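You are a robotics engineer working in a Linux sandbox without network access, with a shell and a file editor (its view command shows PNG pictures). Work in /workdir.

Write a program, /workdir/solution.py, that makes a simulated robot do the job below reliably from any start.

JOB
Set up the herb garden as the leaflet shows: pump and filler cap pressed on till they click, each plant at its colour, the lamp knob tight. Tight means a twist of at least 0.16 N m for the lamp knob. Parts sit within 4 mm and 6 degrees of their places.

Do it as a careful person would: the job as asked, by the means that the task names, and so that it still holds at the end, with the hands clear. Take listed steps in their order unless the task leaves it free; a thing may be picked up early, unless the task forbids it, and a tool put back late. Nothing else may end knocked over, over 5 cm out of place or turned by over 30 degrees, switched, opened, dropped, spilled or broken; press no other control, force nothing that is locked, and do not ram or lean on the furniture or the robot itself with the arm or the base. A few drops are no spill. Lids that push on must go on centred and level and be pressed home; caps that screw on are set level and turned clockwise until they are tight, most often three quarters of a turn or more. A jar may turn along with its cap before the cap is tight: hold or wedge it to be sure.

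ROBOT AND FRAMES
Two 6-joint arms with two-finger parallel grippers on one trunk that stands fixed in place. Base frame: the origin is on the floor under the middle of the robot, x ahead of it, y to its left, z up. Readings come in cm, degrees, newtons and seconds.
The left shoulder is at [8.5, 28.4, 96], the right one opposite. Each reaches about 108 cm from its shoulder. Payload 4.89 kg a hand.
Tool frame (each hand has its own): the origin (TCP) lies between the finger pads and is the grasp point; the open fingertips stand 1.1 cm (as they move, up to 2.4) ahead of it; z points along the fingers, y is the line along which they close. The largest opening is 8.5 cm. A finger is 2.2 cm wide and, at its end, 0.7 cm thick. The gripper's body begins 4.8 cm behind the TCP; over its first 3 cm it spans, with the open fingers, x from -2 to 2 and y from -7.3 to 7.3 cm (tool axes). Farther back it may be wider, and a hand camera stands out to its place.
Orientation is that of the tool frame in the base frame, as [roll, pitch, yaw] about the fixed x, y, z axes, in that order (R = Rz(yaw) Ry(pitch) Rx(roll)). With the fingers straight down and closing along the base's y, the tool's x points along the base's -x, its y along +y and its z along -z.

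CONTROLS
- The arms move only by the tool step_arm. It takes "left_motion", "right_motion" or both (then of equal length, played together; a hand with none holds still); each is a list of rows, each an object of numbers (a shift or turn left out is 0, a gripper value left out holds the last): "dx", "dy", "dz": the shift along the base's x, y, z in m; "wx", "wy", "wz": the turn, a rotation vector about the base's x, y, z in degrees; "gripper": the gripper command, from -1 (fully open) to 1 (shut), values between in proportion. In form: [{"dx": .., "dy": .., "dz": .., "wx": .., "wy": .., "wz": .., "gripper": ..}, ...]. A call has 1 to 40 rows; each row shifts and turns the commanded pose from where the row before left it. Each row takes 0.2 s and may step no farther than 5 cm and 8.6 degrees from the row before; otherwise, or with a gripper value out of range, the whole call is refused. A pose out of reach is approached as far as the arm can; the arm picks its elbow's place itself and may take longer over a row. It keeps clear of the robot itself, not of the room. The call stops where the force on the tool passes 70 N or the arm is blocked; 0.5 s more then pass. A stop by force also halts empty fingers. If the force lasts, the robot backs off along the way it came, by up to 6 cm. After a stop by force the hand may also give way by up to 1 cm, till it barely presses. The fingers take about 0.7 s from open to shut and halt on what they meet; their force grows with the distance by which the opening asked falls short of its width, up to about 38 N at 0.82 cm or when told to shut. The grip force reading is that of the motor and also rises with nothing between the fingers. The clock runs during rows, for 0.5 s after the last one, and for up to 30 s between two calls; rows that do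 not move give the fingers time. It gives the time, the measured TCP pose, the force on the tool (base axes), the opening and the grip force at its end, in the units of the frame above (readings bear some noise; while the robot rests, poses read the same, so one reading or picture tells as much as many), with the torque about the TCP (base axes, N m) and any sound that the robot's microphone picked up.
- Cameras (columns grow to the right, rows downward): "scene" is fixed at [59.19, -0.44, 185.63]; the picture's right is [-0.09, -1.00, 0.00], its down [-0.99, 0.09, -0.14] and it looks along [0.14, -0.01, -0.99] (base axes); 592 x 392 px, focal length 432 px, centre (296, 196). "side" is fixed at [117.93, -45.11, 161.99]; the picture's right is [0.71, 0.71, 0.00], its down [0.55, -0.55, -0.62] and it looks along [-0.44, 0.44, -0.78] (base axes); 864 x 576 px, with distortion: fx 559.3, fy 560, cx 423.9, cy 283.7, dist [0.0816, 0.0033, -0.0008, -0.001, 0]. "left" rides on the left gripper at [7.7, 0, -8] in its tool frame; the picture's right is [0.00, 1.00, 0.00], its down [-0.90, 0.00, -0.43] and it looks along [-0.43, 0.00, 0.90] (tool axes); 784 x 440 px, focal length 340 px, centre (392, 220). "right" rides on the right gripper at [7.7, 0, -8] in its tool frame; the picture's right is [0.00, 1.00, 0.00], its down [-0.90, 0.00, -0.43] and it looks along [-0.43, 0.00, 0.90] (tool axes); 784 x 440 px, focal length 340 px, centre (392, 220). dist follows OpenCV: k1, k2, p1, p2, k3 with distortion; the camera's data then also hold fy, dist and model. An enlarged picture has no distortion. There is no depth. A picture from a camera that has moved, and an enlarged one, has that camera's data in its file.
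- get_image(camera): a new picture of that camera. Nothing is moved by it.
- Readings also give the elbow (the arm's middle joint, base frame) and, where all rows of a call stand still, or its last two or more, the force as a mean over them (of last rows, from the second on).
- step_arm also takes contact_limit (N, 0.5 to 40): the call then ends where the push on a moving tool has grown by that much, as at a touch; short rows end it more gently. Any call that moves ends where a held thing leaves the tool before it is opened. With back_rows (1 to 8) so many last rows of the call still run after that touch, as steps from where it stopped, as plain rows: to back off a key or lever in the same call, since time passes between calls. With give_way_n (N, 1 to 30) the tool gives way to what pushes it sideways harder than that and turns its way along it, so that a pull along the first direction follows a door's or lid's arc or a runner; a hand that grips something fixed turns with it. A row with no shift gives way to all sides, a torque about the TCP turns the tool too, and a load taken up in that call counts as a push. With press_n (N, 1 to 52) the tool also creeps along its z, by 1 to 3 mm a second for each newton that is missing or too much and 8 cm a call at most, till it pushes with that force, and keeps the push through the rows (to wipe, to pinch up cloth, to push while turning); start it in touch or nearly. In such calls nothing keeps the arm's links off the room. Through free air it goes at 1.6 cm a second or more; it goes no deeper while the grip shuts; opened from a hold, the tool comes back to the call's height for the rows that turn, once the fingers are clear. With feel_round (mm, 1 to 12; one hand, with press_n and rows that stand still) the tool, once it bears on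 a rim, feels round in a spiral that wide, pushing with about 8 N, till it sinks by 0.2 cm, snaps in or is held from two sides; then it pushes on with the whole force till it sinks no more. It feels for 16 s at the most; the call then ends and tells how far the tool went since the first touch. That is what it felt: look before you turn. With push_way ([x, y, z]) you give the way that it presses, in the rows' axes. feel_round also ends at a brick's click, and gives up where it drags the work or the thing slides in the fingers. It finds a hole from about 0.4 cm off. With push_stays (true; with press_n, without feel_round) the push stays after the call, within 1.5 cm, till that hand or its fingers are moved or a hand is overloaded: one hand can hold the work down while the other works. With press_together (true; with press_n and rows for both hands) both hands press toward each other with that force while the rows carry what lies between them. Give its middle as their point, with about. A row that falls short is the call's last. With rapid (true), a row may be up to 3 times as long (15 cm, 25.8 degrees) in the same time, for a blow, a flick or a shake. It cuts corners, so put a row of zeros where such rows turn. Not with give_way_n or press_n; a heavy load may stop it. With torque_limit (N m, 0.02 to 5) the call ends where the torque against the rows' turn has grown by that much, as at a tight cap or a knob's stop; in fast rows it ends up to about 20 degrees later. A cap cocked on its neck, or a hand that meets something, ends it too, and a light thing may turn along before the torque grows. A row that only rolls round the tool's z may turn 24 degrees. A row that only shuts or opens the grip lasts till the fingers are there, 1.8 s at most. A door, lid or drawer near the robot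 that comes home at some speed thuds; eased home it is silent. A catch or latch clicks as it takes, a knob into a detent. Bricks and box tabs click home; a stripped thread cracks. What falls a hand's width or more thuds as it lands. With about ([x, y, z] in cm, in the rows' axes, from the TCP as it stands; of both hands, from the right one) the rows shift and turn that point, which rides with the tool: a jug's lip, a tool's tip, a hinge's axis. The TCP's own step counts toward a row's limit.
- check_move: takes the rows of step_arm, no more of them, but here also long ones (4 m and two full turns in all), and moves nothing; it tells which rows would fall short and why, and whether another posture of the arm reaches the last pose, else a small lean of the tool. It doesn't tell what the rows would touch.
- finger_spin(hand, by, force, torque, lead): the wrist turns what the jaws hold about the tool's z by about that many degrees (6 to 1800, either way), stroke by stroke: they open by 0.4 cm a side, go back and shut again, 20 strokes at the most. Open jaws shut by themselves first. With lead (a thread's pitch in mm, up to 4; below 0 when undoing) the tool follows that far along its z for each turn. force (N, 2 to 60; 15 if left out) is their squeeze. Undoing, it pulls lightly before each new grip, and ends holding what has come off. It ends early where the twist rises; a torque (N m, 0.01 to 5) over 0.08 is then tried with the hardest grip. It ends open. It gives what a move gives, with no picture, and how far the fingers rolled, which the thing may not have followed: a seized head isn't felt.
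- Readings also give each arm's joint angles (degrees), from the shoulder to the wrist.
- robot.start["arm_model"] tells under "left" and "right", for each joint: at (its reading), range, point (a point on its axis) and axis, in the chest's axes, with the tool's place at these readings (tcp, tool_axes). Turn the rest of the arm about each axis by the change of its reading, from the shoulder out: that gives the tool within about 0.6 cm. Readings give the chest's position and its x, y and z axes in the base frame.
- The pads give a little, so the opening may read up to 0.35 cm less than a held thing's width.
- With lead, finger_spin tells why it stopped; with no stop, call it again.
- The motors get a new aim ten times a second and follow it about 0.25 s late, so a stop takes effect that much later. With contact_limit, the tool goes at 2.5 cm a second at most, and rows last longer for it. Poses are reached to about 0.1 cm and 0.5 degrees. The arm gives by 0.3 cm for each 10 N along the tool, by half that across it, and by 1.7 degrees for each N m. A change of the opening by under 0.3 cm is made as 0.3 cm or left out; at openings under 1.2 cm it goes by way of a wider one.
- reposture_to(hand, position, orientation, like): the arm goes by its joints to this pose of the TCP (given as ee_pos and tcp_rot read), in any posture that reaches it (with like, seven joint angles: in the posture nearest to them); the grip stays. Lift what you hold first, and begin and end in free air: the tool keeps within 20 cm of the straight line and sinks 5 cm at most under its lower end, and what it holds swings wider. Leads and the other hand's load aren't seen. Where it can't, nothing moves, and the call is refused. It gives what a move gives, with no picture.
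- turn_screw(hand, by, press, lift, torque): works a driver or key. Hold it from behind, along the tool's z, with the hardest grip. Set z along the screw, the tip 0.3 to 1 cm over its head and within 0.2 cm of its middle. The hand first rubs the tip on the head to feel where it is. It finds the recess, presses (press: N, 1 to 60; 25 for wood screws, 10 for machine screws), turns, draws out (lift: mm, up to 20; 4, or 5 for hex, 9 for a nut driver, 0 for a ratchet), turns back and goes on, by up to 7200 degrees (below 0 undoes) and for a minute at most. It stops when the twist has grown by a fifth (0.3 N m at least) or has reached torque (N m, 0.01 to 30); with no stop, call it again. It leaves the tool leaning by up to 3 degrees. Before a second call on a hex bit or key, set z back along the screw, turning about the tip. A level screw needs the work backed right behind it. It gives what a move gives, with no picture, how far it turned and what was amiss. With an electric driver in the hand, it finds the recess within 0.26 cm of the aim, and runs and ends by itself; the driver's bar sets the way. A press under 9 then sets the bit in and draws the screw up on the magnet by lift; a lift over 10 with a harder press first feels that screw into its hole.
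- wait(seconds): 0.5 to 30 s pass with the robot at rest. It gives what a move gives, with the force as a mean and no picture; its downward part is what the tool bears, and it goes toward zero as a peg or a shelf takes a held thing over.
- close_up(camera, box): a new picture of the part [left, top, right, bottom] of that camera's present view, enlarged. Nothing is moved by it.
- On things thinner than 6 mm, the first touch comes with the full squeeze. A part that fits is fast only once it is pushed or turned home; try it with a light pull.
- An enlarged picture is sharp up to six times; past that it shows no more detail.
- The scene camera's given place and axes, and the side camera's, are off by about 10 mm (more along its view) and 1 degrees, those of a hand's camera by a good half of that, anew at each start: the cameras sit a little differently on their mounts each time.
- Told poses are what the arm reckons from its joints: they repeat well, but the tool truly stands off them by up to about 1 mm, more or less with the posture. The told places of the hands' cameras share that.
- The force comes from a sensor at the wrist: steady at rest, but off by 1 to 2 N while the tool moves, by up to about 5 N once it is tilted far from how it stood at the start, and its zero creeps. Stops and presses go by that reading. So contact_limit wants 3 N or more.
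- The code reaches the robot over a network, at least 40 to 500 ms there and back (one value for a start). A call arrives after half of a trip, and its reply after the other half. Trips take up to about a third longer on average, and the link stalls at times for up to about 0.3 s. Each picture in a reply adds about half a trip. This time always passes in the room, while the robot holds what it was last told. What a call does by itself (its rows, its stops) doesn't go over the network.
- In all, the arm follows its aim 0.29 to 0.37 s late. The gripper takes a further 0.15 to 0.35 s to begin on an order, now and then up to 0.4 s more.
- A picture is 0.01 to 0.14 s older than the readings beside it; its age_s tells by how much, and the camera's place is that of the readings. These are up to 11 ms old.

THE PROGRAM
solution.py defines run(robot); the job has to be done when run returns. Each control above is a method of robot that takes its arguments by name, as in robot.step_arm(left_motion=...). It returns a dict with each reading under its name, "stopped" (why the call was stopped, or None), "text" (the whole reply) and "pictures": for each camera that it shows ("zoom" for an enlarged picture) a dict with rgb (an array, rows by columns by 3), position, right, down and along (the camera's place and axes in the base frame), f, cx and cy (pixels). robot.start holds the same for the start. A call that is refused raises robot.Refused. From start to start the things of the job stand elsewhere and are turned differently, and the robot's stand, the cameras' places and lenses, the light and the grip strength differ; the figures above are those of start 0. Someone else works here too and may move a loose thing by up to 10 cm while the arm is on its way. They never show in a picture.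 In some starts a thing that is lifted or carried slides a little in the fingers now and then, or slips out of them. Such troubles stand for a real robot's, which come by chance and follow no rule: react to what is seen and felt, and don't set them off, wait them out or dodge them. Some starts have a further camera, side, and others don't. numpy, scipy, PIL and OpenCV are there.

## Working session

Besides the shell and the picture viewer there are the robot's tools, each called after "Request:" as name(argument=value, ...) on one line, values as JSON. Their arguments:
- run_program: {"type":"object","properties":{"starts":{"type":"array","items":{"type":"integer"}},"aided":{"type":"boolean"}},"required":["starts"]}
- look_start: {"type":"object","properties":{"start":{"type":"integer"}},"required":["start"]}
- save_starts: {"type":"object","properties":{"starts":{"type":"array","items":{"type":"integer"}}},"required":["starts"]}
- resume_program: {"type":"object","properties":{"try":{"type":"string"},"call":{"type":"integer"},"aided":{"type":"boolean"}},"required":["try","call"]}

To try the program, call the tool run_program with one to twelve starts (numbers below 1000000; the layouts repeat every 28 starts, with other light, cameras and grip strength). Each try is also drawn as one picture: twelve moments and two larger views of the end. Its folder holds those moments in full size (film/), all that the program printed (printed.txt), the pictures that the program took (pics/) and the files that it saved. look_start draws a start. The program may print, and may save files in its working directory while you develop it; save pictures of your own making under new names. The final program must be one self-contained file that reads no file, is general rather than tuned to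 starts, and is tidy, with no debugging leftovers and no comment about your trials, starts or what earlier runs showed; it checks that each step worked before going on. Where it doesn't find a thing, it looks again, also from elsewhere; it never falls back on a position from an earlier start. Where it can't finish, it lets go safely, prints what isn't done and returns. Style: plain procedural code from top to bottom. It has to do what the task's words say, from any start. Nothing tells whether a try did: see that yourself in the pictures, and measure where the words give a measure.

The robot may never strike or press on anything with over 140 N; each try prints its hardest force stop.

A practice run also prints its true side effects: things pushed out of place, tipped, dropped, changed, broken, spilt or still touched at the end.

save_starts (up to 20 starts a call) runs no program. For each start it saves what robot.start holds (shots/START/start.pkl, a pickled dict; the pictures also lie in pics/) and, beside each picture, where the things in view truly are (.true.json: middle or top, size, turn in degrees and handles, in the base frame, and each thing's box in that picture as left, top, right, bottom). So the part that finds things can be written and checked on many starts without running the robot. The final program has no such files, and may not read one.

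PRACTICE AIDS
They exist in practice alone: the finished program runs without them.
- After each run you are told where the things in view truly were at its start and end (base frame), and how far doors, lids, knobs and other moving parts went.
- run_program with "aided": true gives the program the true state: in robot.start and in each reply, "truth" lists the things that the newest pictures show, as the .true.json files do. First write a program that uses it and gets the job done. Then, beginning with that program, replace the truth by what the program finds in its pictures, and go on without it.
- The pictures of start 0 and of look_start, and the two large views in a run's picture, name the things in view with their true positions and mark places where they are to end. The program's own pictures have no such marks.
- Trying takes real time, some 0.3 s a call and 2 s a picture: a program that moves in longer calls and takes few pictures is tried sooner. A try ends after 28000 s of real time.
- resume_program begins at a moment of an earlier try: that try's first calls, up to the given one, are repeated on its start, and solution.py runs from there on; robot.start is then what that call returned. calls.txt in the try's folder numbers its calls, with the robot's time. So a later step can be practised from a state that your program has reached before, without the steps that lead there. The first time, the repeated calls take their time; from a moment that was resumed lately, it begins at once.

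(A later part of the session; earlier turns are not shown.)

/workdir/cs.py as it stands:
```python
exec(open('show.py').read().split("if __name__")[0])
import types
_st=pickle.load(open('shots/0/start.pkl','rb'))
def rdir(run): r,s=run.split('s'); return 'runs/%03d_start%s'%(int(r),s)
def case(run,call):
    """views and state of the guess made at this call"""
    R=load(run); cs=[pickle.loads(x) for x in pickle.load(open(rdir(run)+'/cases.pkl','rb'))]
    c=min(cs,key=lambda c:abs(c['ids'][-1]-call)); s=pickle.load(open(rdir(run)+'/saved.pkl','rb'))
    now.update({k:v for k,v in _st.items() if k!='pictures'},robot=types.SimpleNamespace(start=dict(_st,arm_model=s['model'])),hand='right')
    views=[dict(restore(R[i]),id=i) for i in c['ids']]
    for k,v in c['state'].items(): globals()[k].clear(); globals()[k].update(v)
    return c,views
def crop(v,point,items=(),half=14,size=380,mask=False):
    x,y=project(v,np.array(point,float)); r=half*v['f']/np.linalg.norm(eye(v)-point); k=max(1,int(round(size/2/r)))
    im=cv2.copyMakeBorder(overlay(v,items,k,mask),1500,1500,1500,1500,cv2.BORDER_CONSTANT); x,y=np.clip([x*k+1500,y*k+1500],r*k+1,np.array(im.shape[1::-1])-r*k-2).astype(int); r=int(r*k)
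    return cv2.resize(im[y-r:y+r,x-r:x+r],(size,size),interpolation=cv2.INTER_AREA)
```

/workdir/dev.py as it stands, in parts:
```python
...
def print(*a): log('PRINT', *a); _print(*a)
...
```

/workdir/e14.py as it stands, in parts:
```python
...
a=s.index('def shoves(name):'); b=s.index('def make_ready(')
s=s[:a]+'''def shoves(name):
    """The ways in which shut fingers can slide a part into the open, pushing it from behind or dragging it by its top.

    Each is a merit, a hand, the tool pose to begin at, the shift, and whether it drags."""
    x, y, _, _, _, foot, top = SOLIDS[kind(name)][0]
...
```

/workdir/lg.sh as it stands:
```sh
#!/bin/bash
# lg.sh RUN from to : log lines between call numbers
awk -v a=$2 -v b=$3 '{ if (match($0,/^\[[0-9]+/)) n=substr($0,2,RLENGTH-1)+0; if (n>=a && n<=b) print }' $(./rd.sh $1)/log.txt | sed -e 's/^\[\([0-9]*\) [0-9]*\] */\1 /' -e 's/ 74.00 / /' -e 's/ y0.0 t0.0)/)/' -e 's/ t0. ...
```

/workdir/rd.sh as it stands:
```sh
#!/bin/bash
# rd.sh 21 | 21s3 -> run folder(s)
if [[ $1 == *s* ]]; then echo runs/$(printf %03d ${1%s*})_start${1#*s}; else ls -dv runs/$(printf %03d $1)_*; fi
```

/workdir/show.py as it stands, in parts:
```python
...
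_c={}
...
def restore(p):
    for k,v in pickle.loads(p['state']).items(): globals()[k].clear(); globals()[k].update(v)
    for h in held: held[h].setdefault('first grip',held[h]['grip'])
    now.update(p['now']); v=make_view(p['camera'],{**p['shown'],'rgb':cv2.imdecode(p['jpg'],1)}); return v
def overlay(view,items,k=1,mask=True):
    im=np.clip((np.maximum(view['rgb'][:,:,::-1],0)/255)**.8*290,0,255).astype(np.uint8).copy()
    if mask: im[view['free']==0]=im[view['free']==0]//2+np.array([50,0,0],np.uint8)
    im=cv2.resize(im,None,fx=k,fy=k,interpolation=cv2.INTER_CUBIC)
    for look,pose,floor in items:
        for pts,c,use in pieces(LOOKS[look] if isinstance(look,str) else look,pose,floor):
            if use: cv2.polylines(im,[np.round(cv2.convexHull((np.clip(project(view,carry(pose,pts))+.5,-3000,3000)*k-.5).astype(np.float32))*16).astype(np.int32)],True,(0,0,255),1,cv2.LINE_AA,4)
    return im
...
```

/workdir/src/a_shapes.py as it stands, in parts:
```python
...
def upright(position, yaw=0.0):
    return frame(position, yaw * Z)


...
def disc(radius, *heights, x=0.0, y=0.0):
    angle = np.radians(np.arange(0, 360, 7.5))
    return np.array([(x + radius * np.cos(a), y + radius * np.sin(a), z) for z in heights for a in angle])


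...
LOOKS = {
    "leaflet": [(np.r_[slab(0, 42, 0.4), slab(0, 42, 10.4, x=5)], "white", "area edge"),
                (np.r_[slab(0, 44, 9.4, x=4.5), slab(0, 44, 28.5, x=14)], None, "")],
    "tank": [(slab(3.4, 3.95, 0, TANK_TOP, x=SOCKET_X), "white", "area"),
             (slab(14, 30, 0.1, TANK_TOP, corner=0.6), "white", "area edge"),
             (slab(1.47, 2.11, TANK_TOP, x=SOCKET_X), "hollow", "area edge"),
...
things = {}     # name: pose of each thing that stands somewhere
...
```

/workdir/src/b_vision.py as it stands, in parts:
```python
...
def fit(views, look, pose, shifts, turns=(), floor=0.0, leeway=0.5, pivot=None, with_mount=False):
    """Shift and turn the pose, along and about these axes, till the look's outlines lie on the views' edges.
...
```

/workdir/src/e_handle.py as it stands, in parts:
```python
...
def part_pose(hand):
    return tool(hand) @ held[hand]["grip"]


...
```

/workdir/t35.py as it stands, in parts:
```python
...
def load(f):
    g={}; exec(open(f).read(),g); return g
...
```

```bash
cd /workdir && ./lg.sh 62s20 527 631 200 | grep -E "^[0-9]+ (\. |HOLD|lower|grip|PRINT|fit knob)" | sed -e 's/ as much as was asked.*//' | cut -c1-185 | head -90
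```

```text
527 . 1 r 85.51 -26.22 97.16 y95.3 l0.1 F -1.1 0.0 0.4 M -0.01 -0.14 -0.03 w 4.16  
528 . 16 r 86.24 -33.52 84.69 y1.7 l0.1 F -0.4 0.2 0.6 M -0.04 -0.06 0.01 w 4.16  
529 fit knob  (86.27 -33.54 y-13.0) q0.52 d 0.03 0.01 0.00
529 fit knob s0.90 (86.27 -33.53 y-13.0) q0.54 d 0.02 0.13 0.00
530 . 3 r 86.27 -33.51 81.68 y2.2 l0.1 F -0.7 0.8 0.8 M -0.12 -0.09 -0.01 w 4.16  
531 . 19 r 86.26 -33.53 76.77 y2.2 l0.1 F -1.3 0.8 1.7 M -0.13 -0.18 -0.01 w 4.16 {'contact_limit': 7} 
532 . 1 r 86.26 -33.52 76.77 y2.0 l0.1 F -1.2 0.5 1.1 M -0.09 -0.18 0.00 w 2.73  
532 HOLD knob 86.26 -33.52 76.78 y2 l0 slack 6.5 w 2.73
533 . 2 r 86.28 -33.51 77.99 y2.0 l0.1 F -0.7 0.6 0.4 M -0.09 -0.09 -0.03 w 2.73  
534 . 17 r 81.08 -3.36 105.28 y-0.1 l0.4 F -1.3 0.0 0.1 M -0.01 -0.19 -0.02 w 2.73  
535 fit knob  (81.20 -3.45 102.14 y-0.1 t0.4) q0.80 d 0.12 -0.11 -0.37
535 fit knob  (81.21 -3.45 102.15 y-0.1 t0.8) q0.82 d 0.01 -0.00 0.00
535 fit knob  (80.87 -3.51 102.52 y-0.2 t9.5) q0.79 d -0.20 -0.16 0.01
535 fit knob  (80.88 -3.51 102.52 y-0.2 t9.5) q0.81 d -0.33 -0.16 -0.00
535 fit knob  (80.87 -3.51 102.52 y-0.2 t9.5) q0.79 d -0.20 -0.16 0.01
535 fit knob  (80.86 -3.51 102.53 y-0.3 t9.6) q0.79 d -0.08 -0.17 0.01
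535 fit knob  (81.25 -3.43 102.40 y-0.6 t20.6) q0.85 d -0.02 -0.08 0.48
535 fit knob  (81.26 -3.43 102.38 y-0.3 t20.1) q0.80 d 0.18 -0.08 0.47
535 fit knob  (80.88 -3.51 102.52 y-0.3 t9.5) q0.81 d -0.00 -0.16 0.59
535 fit knob  (81.25 -3.43 102.40 y-0.6 t20.5) q0.85 d -0.08 -0.08 1.07
535 fit knob  (82.21 -3.37 99.75 y0.4 t15.8) q0.46 d 1.14 -0.02 -1.56
535 fit knob  (79.26 -2.90 103.87 y3.5 t27.8) q0.38 d -1.56 0.44 2.55
535 grip -0.13 -0.11 3.14 part (81.20 -3.45 102.14 y-0.1 t0.4)
536 . 5 r 81.96 -3.00 102.36 y-0.1 l0.1 F -1.1 0.6 0.9 M -0.12 -0.17 0.00 w 2.73  
537 . 22 r 81.97 -3.00 100.38 y-0.1 l0.1 F -0.9 0.1 1.7 M -0.04 -0.16 -0.01 w 2.73 {'contact_limit': 4} STOP 22 (right)
537 lower: high by -0.22
538 . 10 r 82.03 -2.97 100.34 y-0.1 l0.3 F -1.5 0.0 6.2 M -0.03 -0.30 0.00 w 2.73 {'press_n': 7} 
539 . 1 r 82.02 -2.96 100.38 y-0.1 l0.2 F -1.4 0.1 3.7 M -0.05 -0.19 -0.02 w 2.73  
540 . finger_spin r 81.94 -2.89 100.79 y-0.4 l0.3 F -2.0 0.6 0.8 M -0.09 -0.28 -0.02 w 4.11 {'hand': 'right', 'by': 720, 'force': 20, 'torque': 0.25, 'lead': 1} fingers rolled: 720.0 / 
541 fit knob  (82.12 -3.04 97.18 y-0.1 t0.2) q0.82 d -0.04 0.03 -0.07
542 . 4 r 82.04 -2.93 100.33 y-0.0 l0.2 F -0.7 0.7 1.1 M -0.11 -0.09 -0.02 w 4.11  
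543 . finger_spin r 82.01 -2.94 101.17 y-0.0 l0.3 F -1.3 -0.1 0.7 M 0.01 -0.17 -0.01 w 4.07 {'hand': 'right', 'by': 720, 'force': 20, 'torque': 0.25, 'lead': 1} fingers rolled: 720.0 / 
544 fit knob  (82.13 -2.78 97.17 y-0.1 t0.2) q0.82 d 0.01 0.25 -0.01
545 . 6 r 82.03 -2.68 100.26 y-0.0 l0.3 F -0.9 0.0 1.3 M -0.01 -0.12 -0.01 w 4.07  
546 . finger_spin r 82.00 -2.69 101.12 y-0.1 l0.3 F -0.2 0.3 0.3 M -0.07 -0.03 -0.04 w 4.07 {'hand': 'right', 'by': 720, 'force': 20, 'torque': 0.25, 'lead': 1} fingers rolled: 720.0 / 
547 fit knob  (82.13 -2.73 97.18 y-0.1 t0.2) q0.83 d -0.00 0.05 0.02
548 . 5 r 82.01 -2.69 100.37 y-0.1 l0.3 F -0.6 1.1 1.0 M -0.19 -0.09 0.00 w 4.07  
549 . finger_spin r 81.98 -2.74 101.16 y-0.2 l0.5 F -0.5 0.8 0.9 M -0.13 -0.07 -0.02 w 4.05 {'hand': 'right', 'by': 720, 'force': 20, 'torque': 0.25, 'lead': 1} fingers rolled: 720.0 / 
550 fit knob  (82.17 -2.69 97.17 y-0.1 t0.2) q0.82 d 0.04 0.04 -0.01
551 . 5 r 82.09 -2.63 100.35 y-0.2 l0.2 F -0.8 0.5 0.6 M -0.08 -0.12 -0.02 w 4.05  
552 . finger_spin r 81.99 -2.74 101.17 y0.2 l0.2 F -0.4 0.7 1.0 M -0.13 -0.06 -0.03 w 4.16 {'hand': 'right', 'by': 720, 'force': 20, 'torque': 0.25, 'lead': 1} fingers rolled: 720.0 / s
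553 fit knob  (82.13 -2.70 97.19 y-0.1 t0.2) q0.85 d -0.05 -0.01 0.01
554 . 5 r 82.00 -2.60 100.29 y-0.1 l0.1 F -0.3 1.1 1.0 M -0.20 -0.05 -0.01 w 4.16  
555 . finger_spin r 81.92 -2.71 101.16 y-0.2 l0.4 F -0.4 0.8 0.9 M -0.14 -0.07 -0.03 w 4.07 {'hand': 'right', 'by': 720, 'force': 20, 'torque': 0.25, 'lead': 1} fingers rolled: 720.0 / 
556 fit knob  (82.18 -2.67 97.17 y-0.1 t0.2) q0.82 d 0.05 0.02 -0.01
557 . 5 r 82.07 -2.51 100.27 y0.1 l0.2 F -0.5 0.3 0.9 M -0.07 -0.07 -0.03 w 4.07  
558 . finger_spin r 82.01 -2.73 101.12 y0.3 l0.6 F -0.8 0.4 0.9 M -0.08 -0.12 -0.02 w 4.16 {'hand': 'right', 'by': 720, 'force': 20, 'torque': 0.25, 'lead': 1} fingers rolled: 720.0 / s
559 fit knob  (82.16 -2.70 97.17 y-0.1 t0.2) q0.82 d -0.02 -0.02 0.00
560 . 5 r 82.08 -2.59 100.35 y-0.3 l0.2 F -0.5 0.6 1.0 M -0.12 -0.06 -0.02 w 4.16  
561 . finger_spin r 82.03 -2.75 101.14 y0.3 l0.5 F -0.8 0.8 0.6 M -0.15 -0.12 -0.03 w 4.16 {'hand': 'right', 'by': 720, 'force': 20, 'torque': 0.25, 'lead': 1} fingers rolled: 720.0 / s
562 fit knob  (82.18 -2.70 97.20 y-0.1 t0.2) q0.85 d 0.02 -0.00 0.03
563 . 5 r 82.04 -2.54 100.37 y-0.2 l0.5 F -1.0 1.1 0.7 M -0.18 -0.15 -0.03 w 4.16  
564 . finger_spin r 82.02 -2.74 101.12 y-0.7 l0.7 F -0.8 0.8 0.8 M -0.15 -0.11 -0.04 w 4.07 {'hand': 'right', 'by': 720, 'force': 20, 'torque': 0.25, 'lead': 1} fingers rolled: 720.0 / 
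565 fit knob  (82.16 -3.22 97.19 y-0.1 t0.2) q0.84 d -0.02 -0.52 -0.01
566 . 5 r 81.95 -3.13 100.33 y-0.2 l0.4 F 0.4 1.0 1.0 M -0.18 0.06 -0.02 w 4.07  
567 . finger_spin r 81.97 -3.02 101.54 y50.1 l0.6 F -1.1 1.2 1.5 M -0.20 -0.07 -0.03 w 0.0 {'hand': 'right', 'by': 720, 'force': 20, 'torque': 0.25, 'lead': 1} fingers rolled: 670.0 / s
568 fit knob  (82.35 -2.85 96.90 y-0.1 t0.2) q0.94 d 0.19 0.37 -0.29
569 . 9 r 82.22 -2.70 101.42 y-0.0 l0.6 F -1.8 0.7 24.3 M -0.10 -0.14 0.00 w 0.0  
569 PRINT knob: it slipped out of the fingers
570 . 1 r 82.22 -2.71 101.56 y-0.1 l0.7 F -1.4 2.0 3.4 M -0.18 -0.13 -0.03 w 1.41  
571 . 8 r 79.29 -3.58 108.02 y-0.1 l0.1 F -1.0 0.8 0.6 M -0.13 -0.12 -0.06 w 1.41  
572 . 1 r 79.29 -3.58 108.02 y-0.1 l0.1 F -1.0 0.8 0.3 M -0.13 -0.12 -0.05 w 8.51  
573 . 22 r 73.51 10.81 89.28 y-57.0 l45.3 F -0.5 2.0 0.9 M -0.15 0.02 -0.13 w 8.51  
574 fit knob  (82.38 -2.81) q0.00 d 0.00 0.00 0.00
574 fit knob  (76.88 -8.31) q0.00 d 0.00 0.00 0.00
574 fit knob  (82.38 -2.81) q0.00 d 0.00 0.00 0.00
574 fit knob  (77.63 12.19) q0.00 d 0.00 0.00 0.00
575 . 24 r 79.56 -2.77 97.23 y-0.0 l0.3 F -1.1 0.2 1.6 M -0.05 -0.15 -0.02 w 8.51  
576 fit knob  (82.38 -2.81) q0.00 d 0.00 0.00 0.00
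576 fit knob  (76.88 -8.31) q0.00 d 0.00 0.00 0.00
576 fit knob  (82.38 -2.81) q0.00 d 0.00 0.00 0.00
576 fit knob  (67.38 -17.81) q0.00 d 0.00 0.00 0.00
577 . 22 r 83.43 -15.27 93.09 y95.1 l29.9 F -1.0 0.0 1.3 M -0.16 -0.12 -0.08 w 8.51  
578 fit knob  (82.38 -2.81) q0.00 d 0.00 0.00 0.00
578 fit knob  (82.25 -6.18) q0.00 d 0.00 0.00 0.00
578 fit knob  (82.38 -2.81) q0.00 d 0.00 0.00 0.00
578 fit knob  (80.63 -15.93) q0.00 d 0.00 0.00 0.00
579 . 1 r 83.43 -15.27 93.09 y95.0 l29.9 F -1.2 -0.2 1.4 M -0.15 -0.15 -0.09 w 4.16  
580 . 16 r 79.99 -4.07 108.16 y41.6 l0.2 F -0.7 0.1 0.8 M -0.05 -0.09 -0.04 w 4.16  
582 . 3 r 81.94 -3.38 105.09 y41.3 l0.3 F -0.7 0.3 0.4 M -0.07 -0.10 -0.03 w 4.16  
583 . 19 r 81.94 -3.54 100.18 y41.8 l0.2 F -0.3 0.7 1.8 M -0.12 -0.02 -0.01 w 4.16 {'contact_limit': 7} 
584 . 1 r 81.92 -3.53 100.19 y41.8 l0.2 F -0.8 1.2 1.8 M -0.08 -0.02 -0.01 w 2.75  
584 HOLD knob 81.92 -3.53 100.20 y42 l0 slack 2.4 w 2.75
585 . 2 r 81.97 -3.64 101.37 y41.7 l0.2 F -1.1 0.6 0.1 M -0.11 -0.16 -0.05 w 2.75  
586 . 11 r 81.06 -3.36 105.22 y0.3 l0.4 F -0.4 0.7 0.8 M -0.13 -0.05 -0.02 w 2.75  
587 fit knob  (81.36 -3.42 102.32 y0.3 t0.2) q0.77 d 0.23 -0.07 -0.19
587 fit knob  (81.35 -3.46 102.32 y0.3 t3.2) q0.80 d -0.01 -0.03 0.00
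587 fit knob  (81.22 -3.46 102.46 y0.2 t4.5) q0.88 d 0.09 -0.11 -0.04
587 fit knob  (81.22 -3.46 102.46 y0.3 t4.6) q0.88 d -0.04 -0.11 -0.05
587 fit knob  (81.22 -3.46 102.46 y0.2 t4.5) q0.88 d 0.09 -0.11 -0.04
```

```bash
cd /workdir && cat > t49.py <<'EOF'
exec(open('cs.py').read())
ims=[]
def show(run,ids):
    R=load(run); row=[]
    for i in ids:
        i=min(R,key=lambda k:abs(k-i)); v=dict(restore(R[i]),id=i)
        p=things['knob'][:3,3] if 'knob' in things else part_pose(list(held)[0])[:3,3]
        im=crop(v,p+0.7*Z,[],half=2.6,size=230); im=(255*(im/255.)**0.55).astype(np.uint8); cv2.putText(im,'%s:%d'%(run,i),(5,18),0,.6,(255,255,0),2); row.append(im)
    ims.append(np.hstack(row))
case('62s20',526); show('62s20',[511,522,524,526,529,535,541])
show('62s1',[433,446,462,467,480,503,508])
cv2.imwrite('v/a.png',np.vstack(ims))
EOF
python3 t49.py;  ./lg.sh 62s1 463 553 200 | grep -E "^[0-9]+ (\. |HOLD|lower|grip|PRINT|FALLEN)" | sed -e 's/ as much as was asked.*//' -e 's/ M [-0-9. ]* w/ w/' | cut -c1-150 | grep -E "HOLD|lower|grip|PRINT|FALLEN|\{|STOP"
```

```text
467 . 19 r 85.07 -20.72 77.25 y-118.9 l14.7 F 0.9 -0.6 0.5 w 4.51 {'contact_limit': 7} 
468 HOLD knob 85.09 -20.71 77.54 y-119 l15 slack 9.2 w 2.88
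471 grip 0.49 0.40 2.23 part (66.39 -28.32 77.89 y89.0 t89.9)
473 . 16 r 66.99 -28.50 76.94 y34.4 l0.4 F 0.6 -0.5 0.2 w 2.73 {'contact_limit': 4} 
473 PRINT knob: it met nothing at its place
475 grip 0.49 0.40 2.23 part (66.31 -28.43 77.68 y90.0 t90.0)
477 grip 0.49 0.40 2.23 part (85.36 -20.04 77.94 y-3.6 t90.2)
479 . 16 r 85.08 -20.70 77.57 y-118.7 l14.8 F 0.9 -0.2 0.4 w 2.69 {'contact_limit': 4} STOP 13 (right)
479 lower: high by 0.05
490 PRINT knob: it is not where it was
503 FALLEN knob True None mid 84.5 -20.9 76.3 tilt 19 floor 74.0
508 . 19 r 83.68 -21.35 78.19 y31.2 l18.6 F 2.9 1.1 0.3 w 4.2 {'contact_limit': 7} 
509 HOLD knob 83.68 -21.35 78.21 y31 l19 slack 12.8 w 2.73
512 grip -0.26 -0.07 3.03 part (80.84 -2.00 102.13 y-1.0 t18.1)
514 . 22 r 80.50 -1.61 101.32 y0.0 l18.0 F 2.7 1.4 0.6 w 2.73 {'contact_limit': 4} STOP 11 (right)
514 lower: high by 1.07
515 . 10 r 80.57 -1.60 100.86 y0.1 l18.2 F 5.6 0.3 -0.6 w 2.73 {'press_n': 7} 
517 . finger_spin r 80.46 -1.79 102.03 y48.1 l17.6 F 2.1 0.4 -0.4 w 0.0 {'hand': 'right', 'by': 720, 'force': 20, 'torque': 0.25, 'lead': 1} fingers r
519 PRINT knob: it slipped out of the fingers
528 FALLEN knob True lamp mid 82.5 -1.8 98.2 tilt 0 floor 97.5
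533 . 20 r 82.48 -2.01 100.04 y-2.6 l0.1 F 0.6 -0.2 0.2 w 4.16 {'contact_limit': 7} 
534 HOLD knob 82.48 -1.99 100.10 y-3 l0 slack 1.3 w 2.75
537 grip 0.79 -0.08 2.02 part (79.86 -1.99 103.13 y-0.6 t5.3)
539 . 40 r 81.97 -2.72 103.96 y-60.6 l5.5 F 0.6 0.0 2.4 w 2.73 {'contact_limit': 4} STOP 4 (right)
539 lower: high by 4.57
540 . 10 r 81.96 -2.75 103.96 y-60.6 l5.3 F 0.7 0.2 3.3 w 2.73 {'press_n': 7} 
542 . 10 r 81.76 -2.83 103.97 y-60.6 l5.2 F 1.8 -1.2 4.3 w 2.73 {'press_n': 7, 'feel_round': 3} right hand out of reach, approached as far as the arm 
544 PRINT knob: it did not go onto the stud
546 grip 0.74 -0.07 1.92 part (79.20 -2.64 105.94 y-60.7 t2.5)
546 PRINT knob: there is no room or reach to set the knob in its place
548 grip 0.74 -0.14 1.94 part (77.21 -3.18 108.95 y-60.7 t2.5)
548 PRINT knob: there is no room or reach to set the knob in its place
550 grip 0.74 -0.13 1.93 part (76.24 -3.43 111.95 y-60.7 t2.6)
550 PRINT knob: there is no room or reach to set the knob in its place
550 PRINT Stopped: the knob could not be put in its place. Not done: the knob.
550 PRINT right hand: there is no room or reach to set the knob in its place
551 . 40 r 76.83 -4.20 103.71 y-60.7 l5.1 F 0.2 -0.3 -2.0 w 2.73 {'contact_limit': 5} STOP 28 (right)
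```

View /workdir/v/a.png

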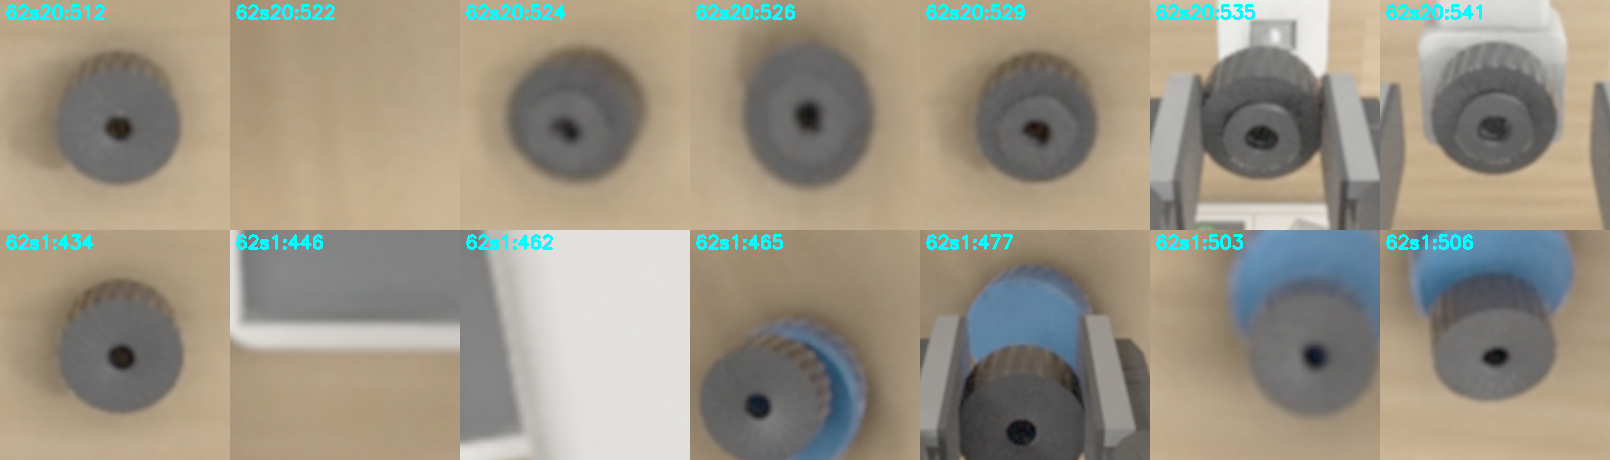

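```bash
cd /workdir && cat > t49.py <<'EOF'
exec(open('cs.py').read())
ims=[]
for a in sys.argv[1].split(','):
    run,call=a.split(':')[0],int(a.split(':')[1])
    c,views=case(run,call); print(c['spot'])
    row=[cv2.resize(overlay(v,[],1,False),(560,314),interpolation=cv2.INTER_AREA) for v in views]
    im=np.hstack(row); cv2.putText(im,a,(5,18),0,.6,(255,255,0),2); ims.append(im); _c.clear()
cv2.imwrite('v/a.png',np.vstack(ims))
EOF
python3 t49.py 62s10:384,62s15:364,58s7:504
```

```text
[74.11421014  0.68906259 74.        ]
[70.75323455  5.66494654 74.        ]
[73.74430821  0.91829615 74.        ]
```

View /workdir/v/a.png

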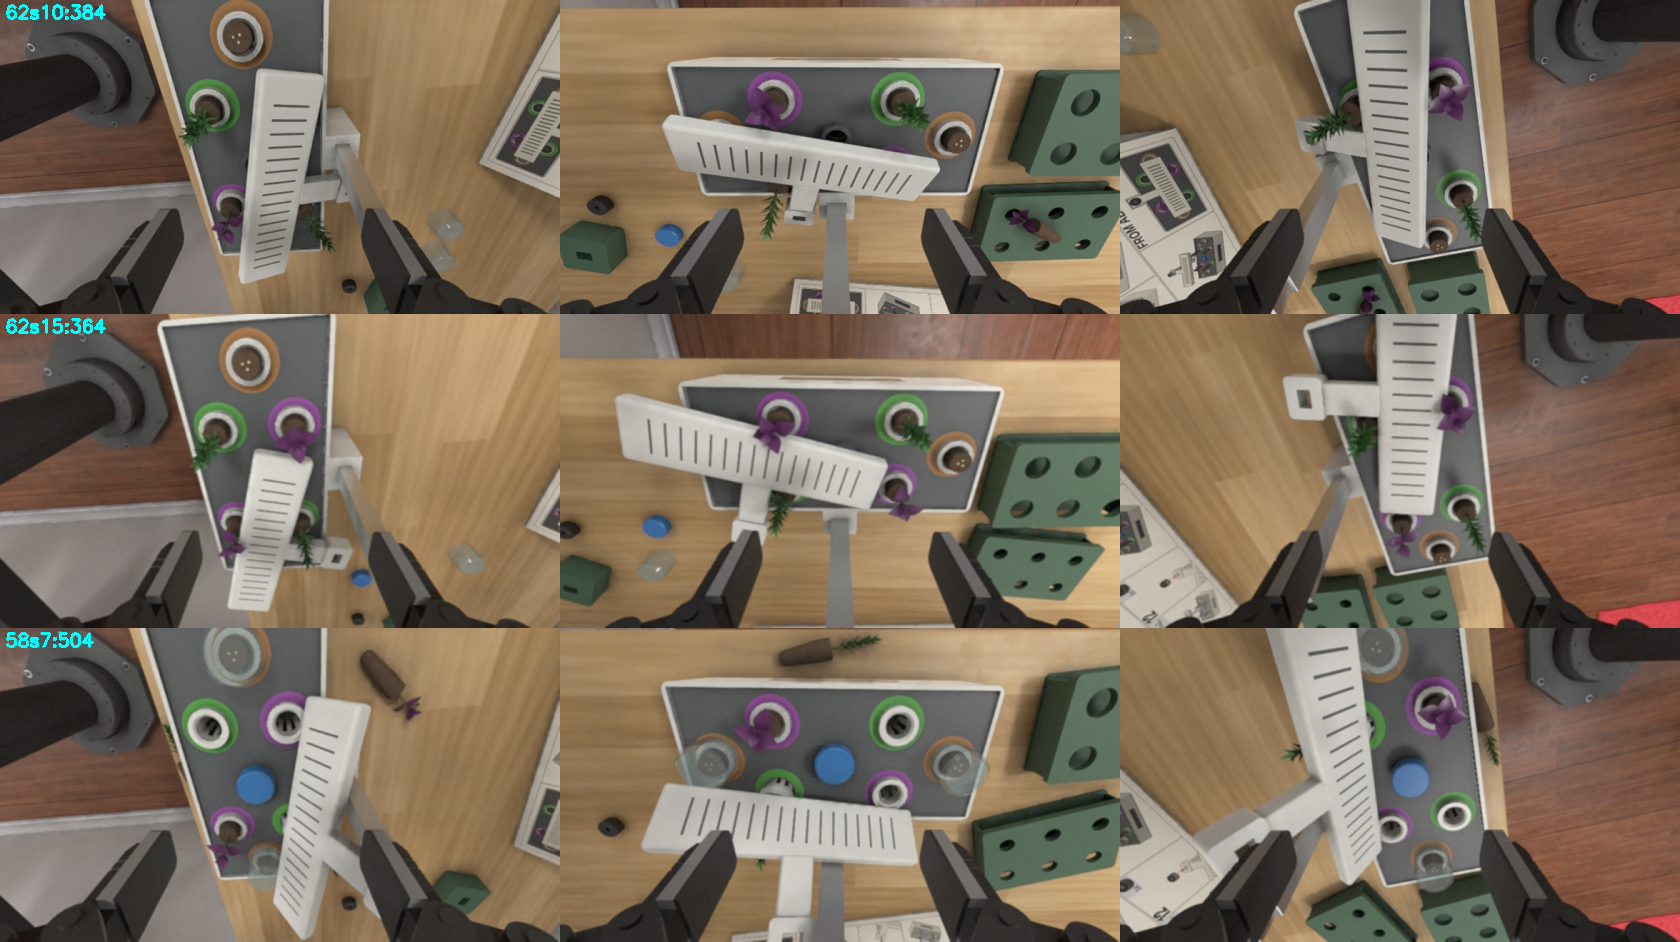

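```bash
cd /workdir && cat > t50.py <<'EOF'
exec(open('cs.py').read())
c,views=case('62s20',526); R=load('62s20'); v3=dict(restore(R[529]),id=529); vs=[views[1],views[2],v3]
res=[]
for hb in (0.9,1.0,1.1,1.2,1.3):
  for H in (1.4,1.5,1.6,1.7):
    for rb in (0.75,0.8,0.85,0.9):
        look=[(disc(1.38,0.05,hb),'black','area edge'),(disc(rb,hb,H),'hollow','edge'),(disc(0.25,H),'black','edge')]
        p,q=fit(vs,look,upright((86.25,-33.53,74)),[X,Y],leeway=0.3); res.append((round(q,3),hb,H,rb,p))
res.sort(key=lambda e:-e[0]); print([r[:4] for r in res[:10]])
q,hb,H,rb,p=res[0]; LOOKS['k']=[(disc(1.38,0.05,hb),'black','area edge'),(disc(rb,hb,H),'hollow','edge'),(disc(0.25,H),'black','edge')]
ims=[crop(v,p[:3,3]+Z,[('k',p,0)],half=2.4,size=380) for v in vs]
v=dict(restore(R[512]),id=512); p=things['knob']; ims.append(crop(v,p[:3,3]+Z,[('knob',p,0)],half=2.4,size=380))
cv2.imwrite('v/a.png',(255*(np.hstack(ims)/255.)**0.55).astype(np.uint8))
EOF
python3 t50.py
```

```text
[(0.757, 1.3, 1.4, 0.75), (0.74, 1.3, 1.5, 0.75), (0.738, 1.3, 1.5, 0.8), (0.726, 1.2, 1.4, 0.75), (0.72, 1.2, 1.5, 0.75), (0.719, 1.3, 1.4, 0.8), (0.718, 1.2, 1.4, 0.8), (0.714, 1.3, 1.5, 0.85), (0.709, 1.2, 1.5, 0.8), (0.709, 1.2, 1.6, 0.8)]
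```

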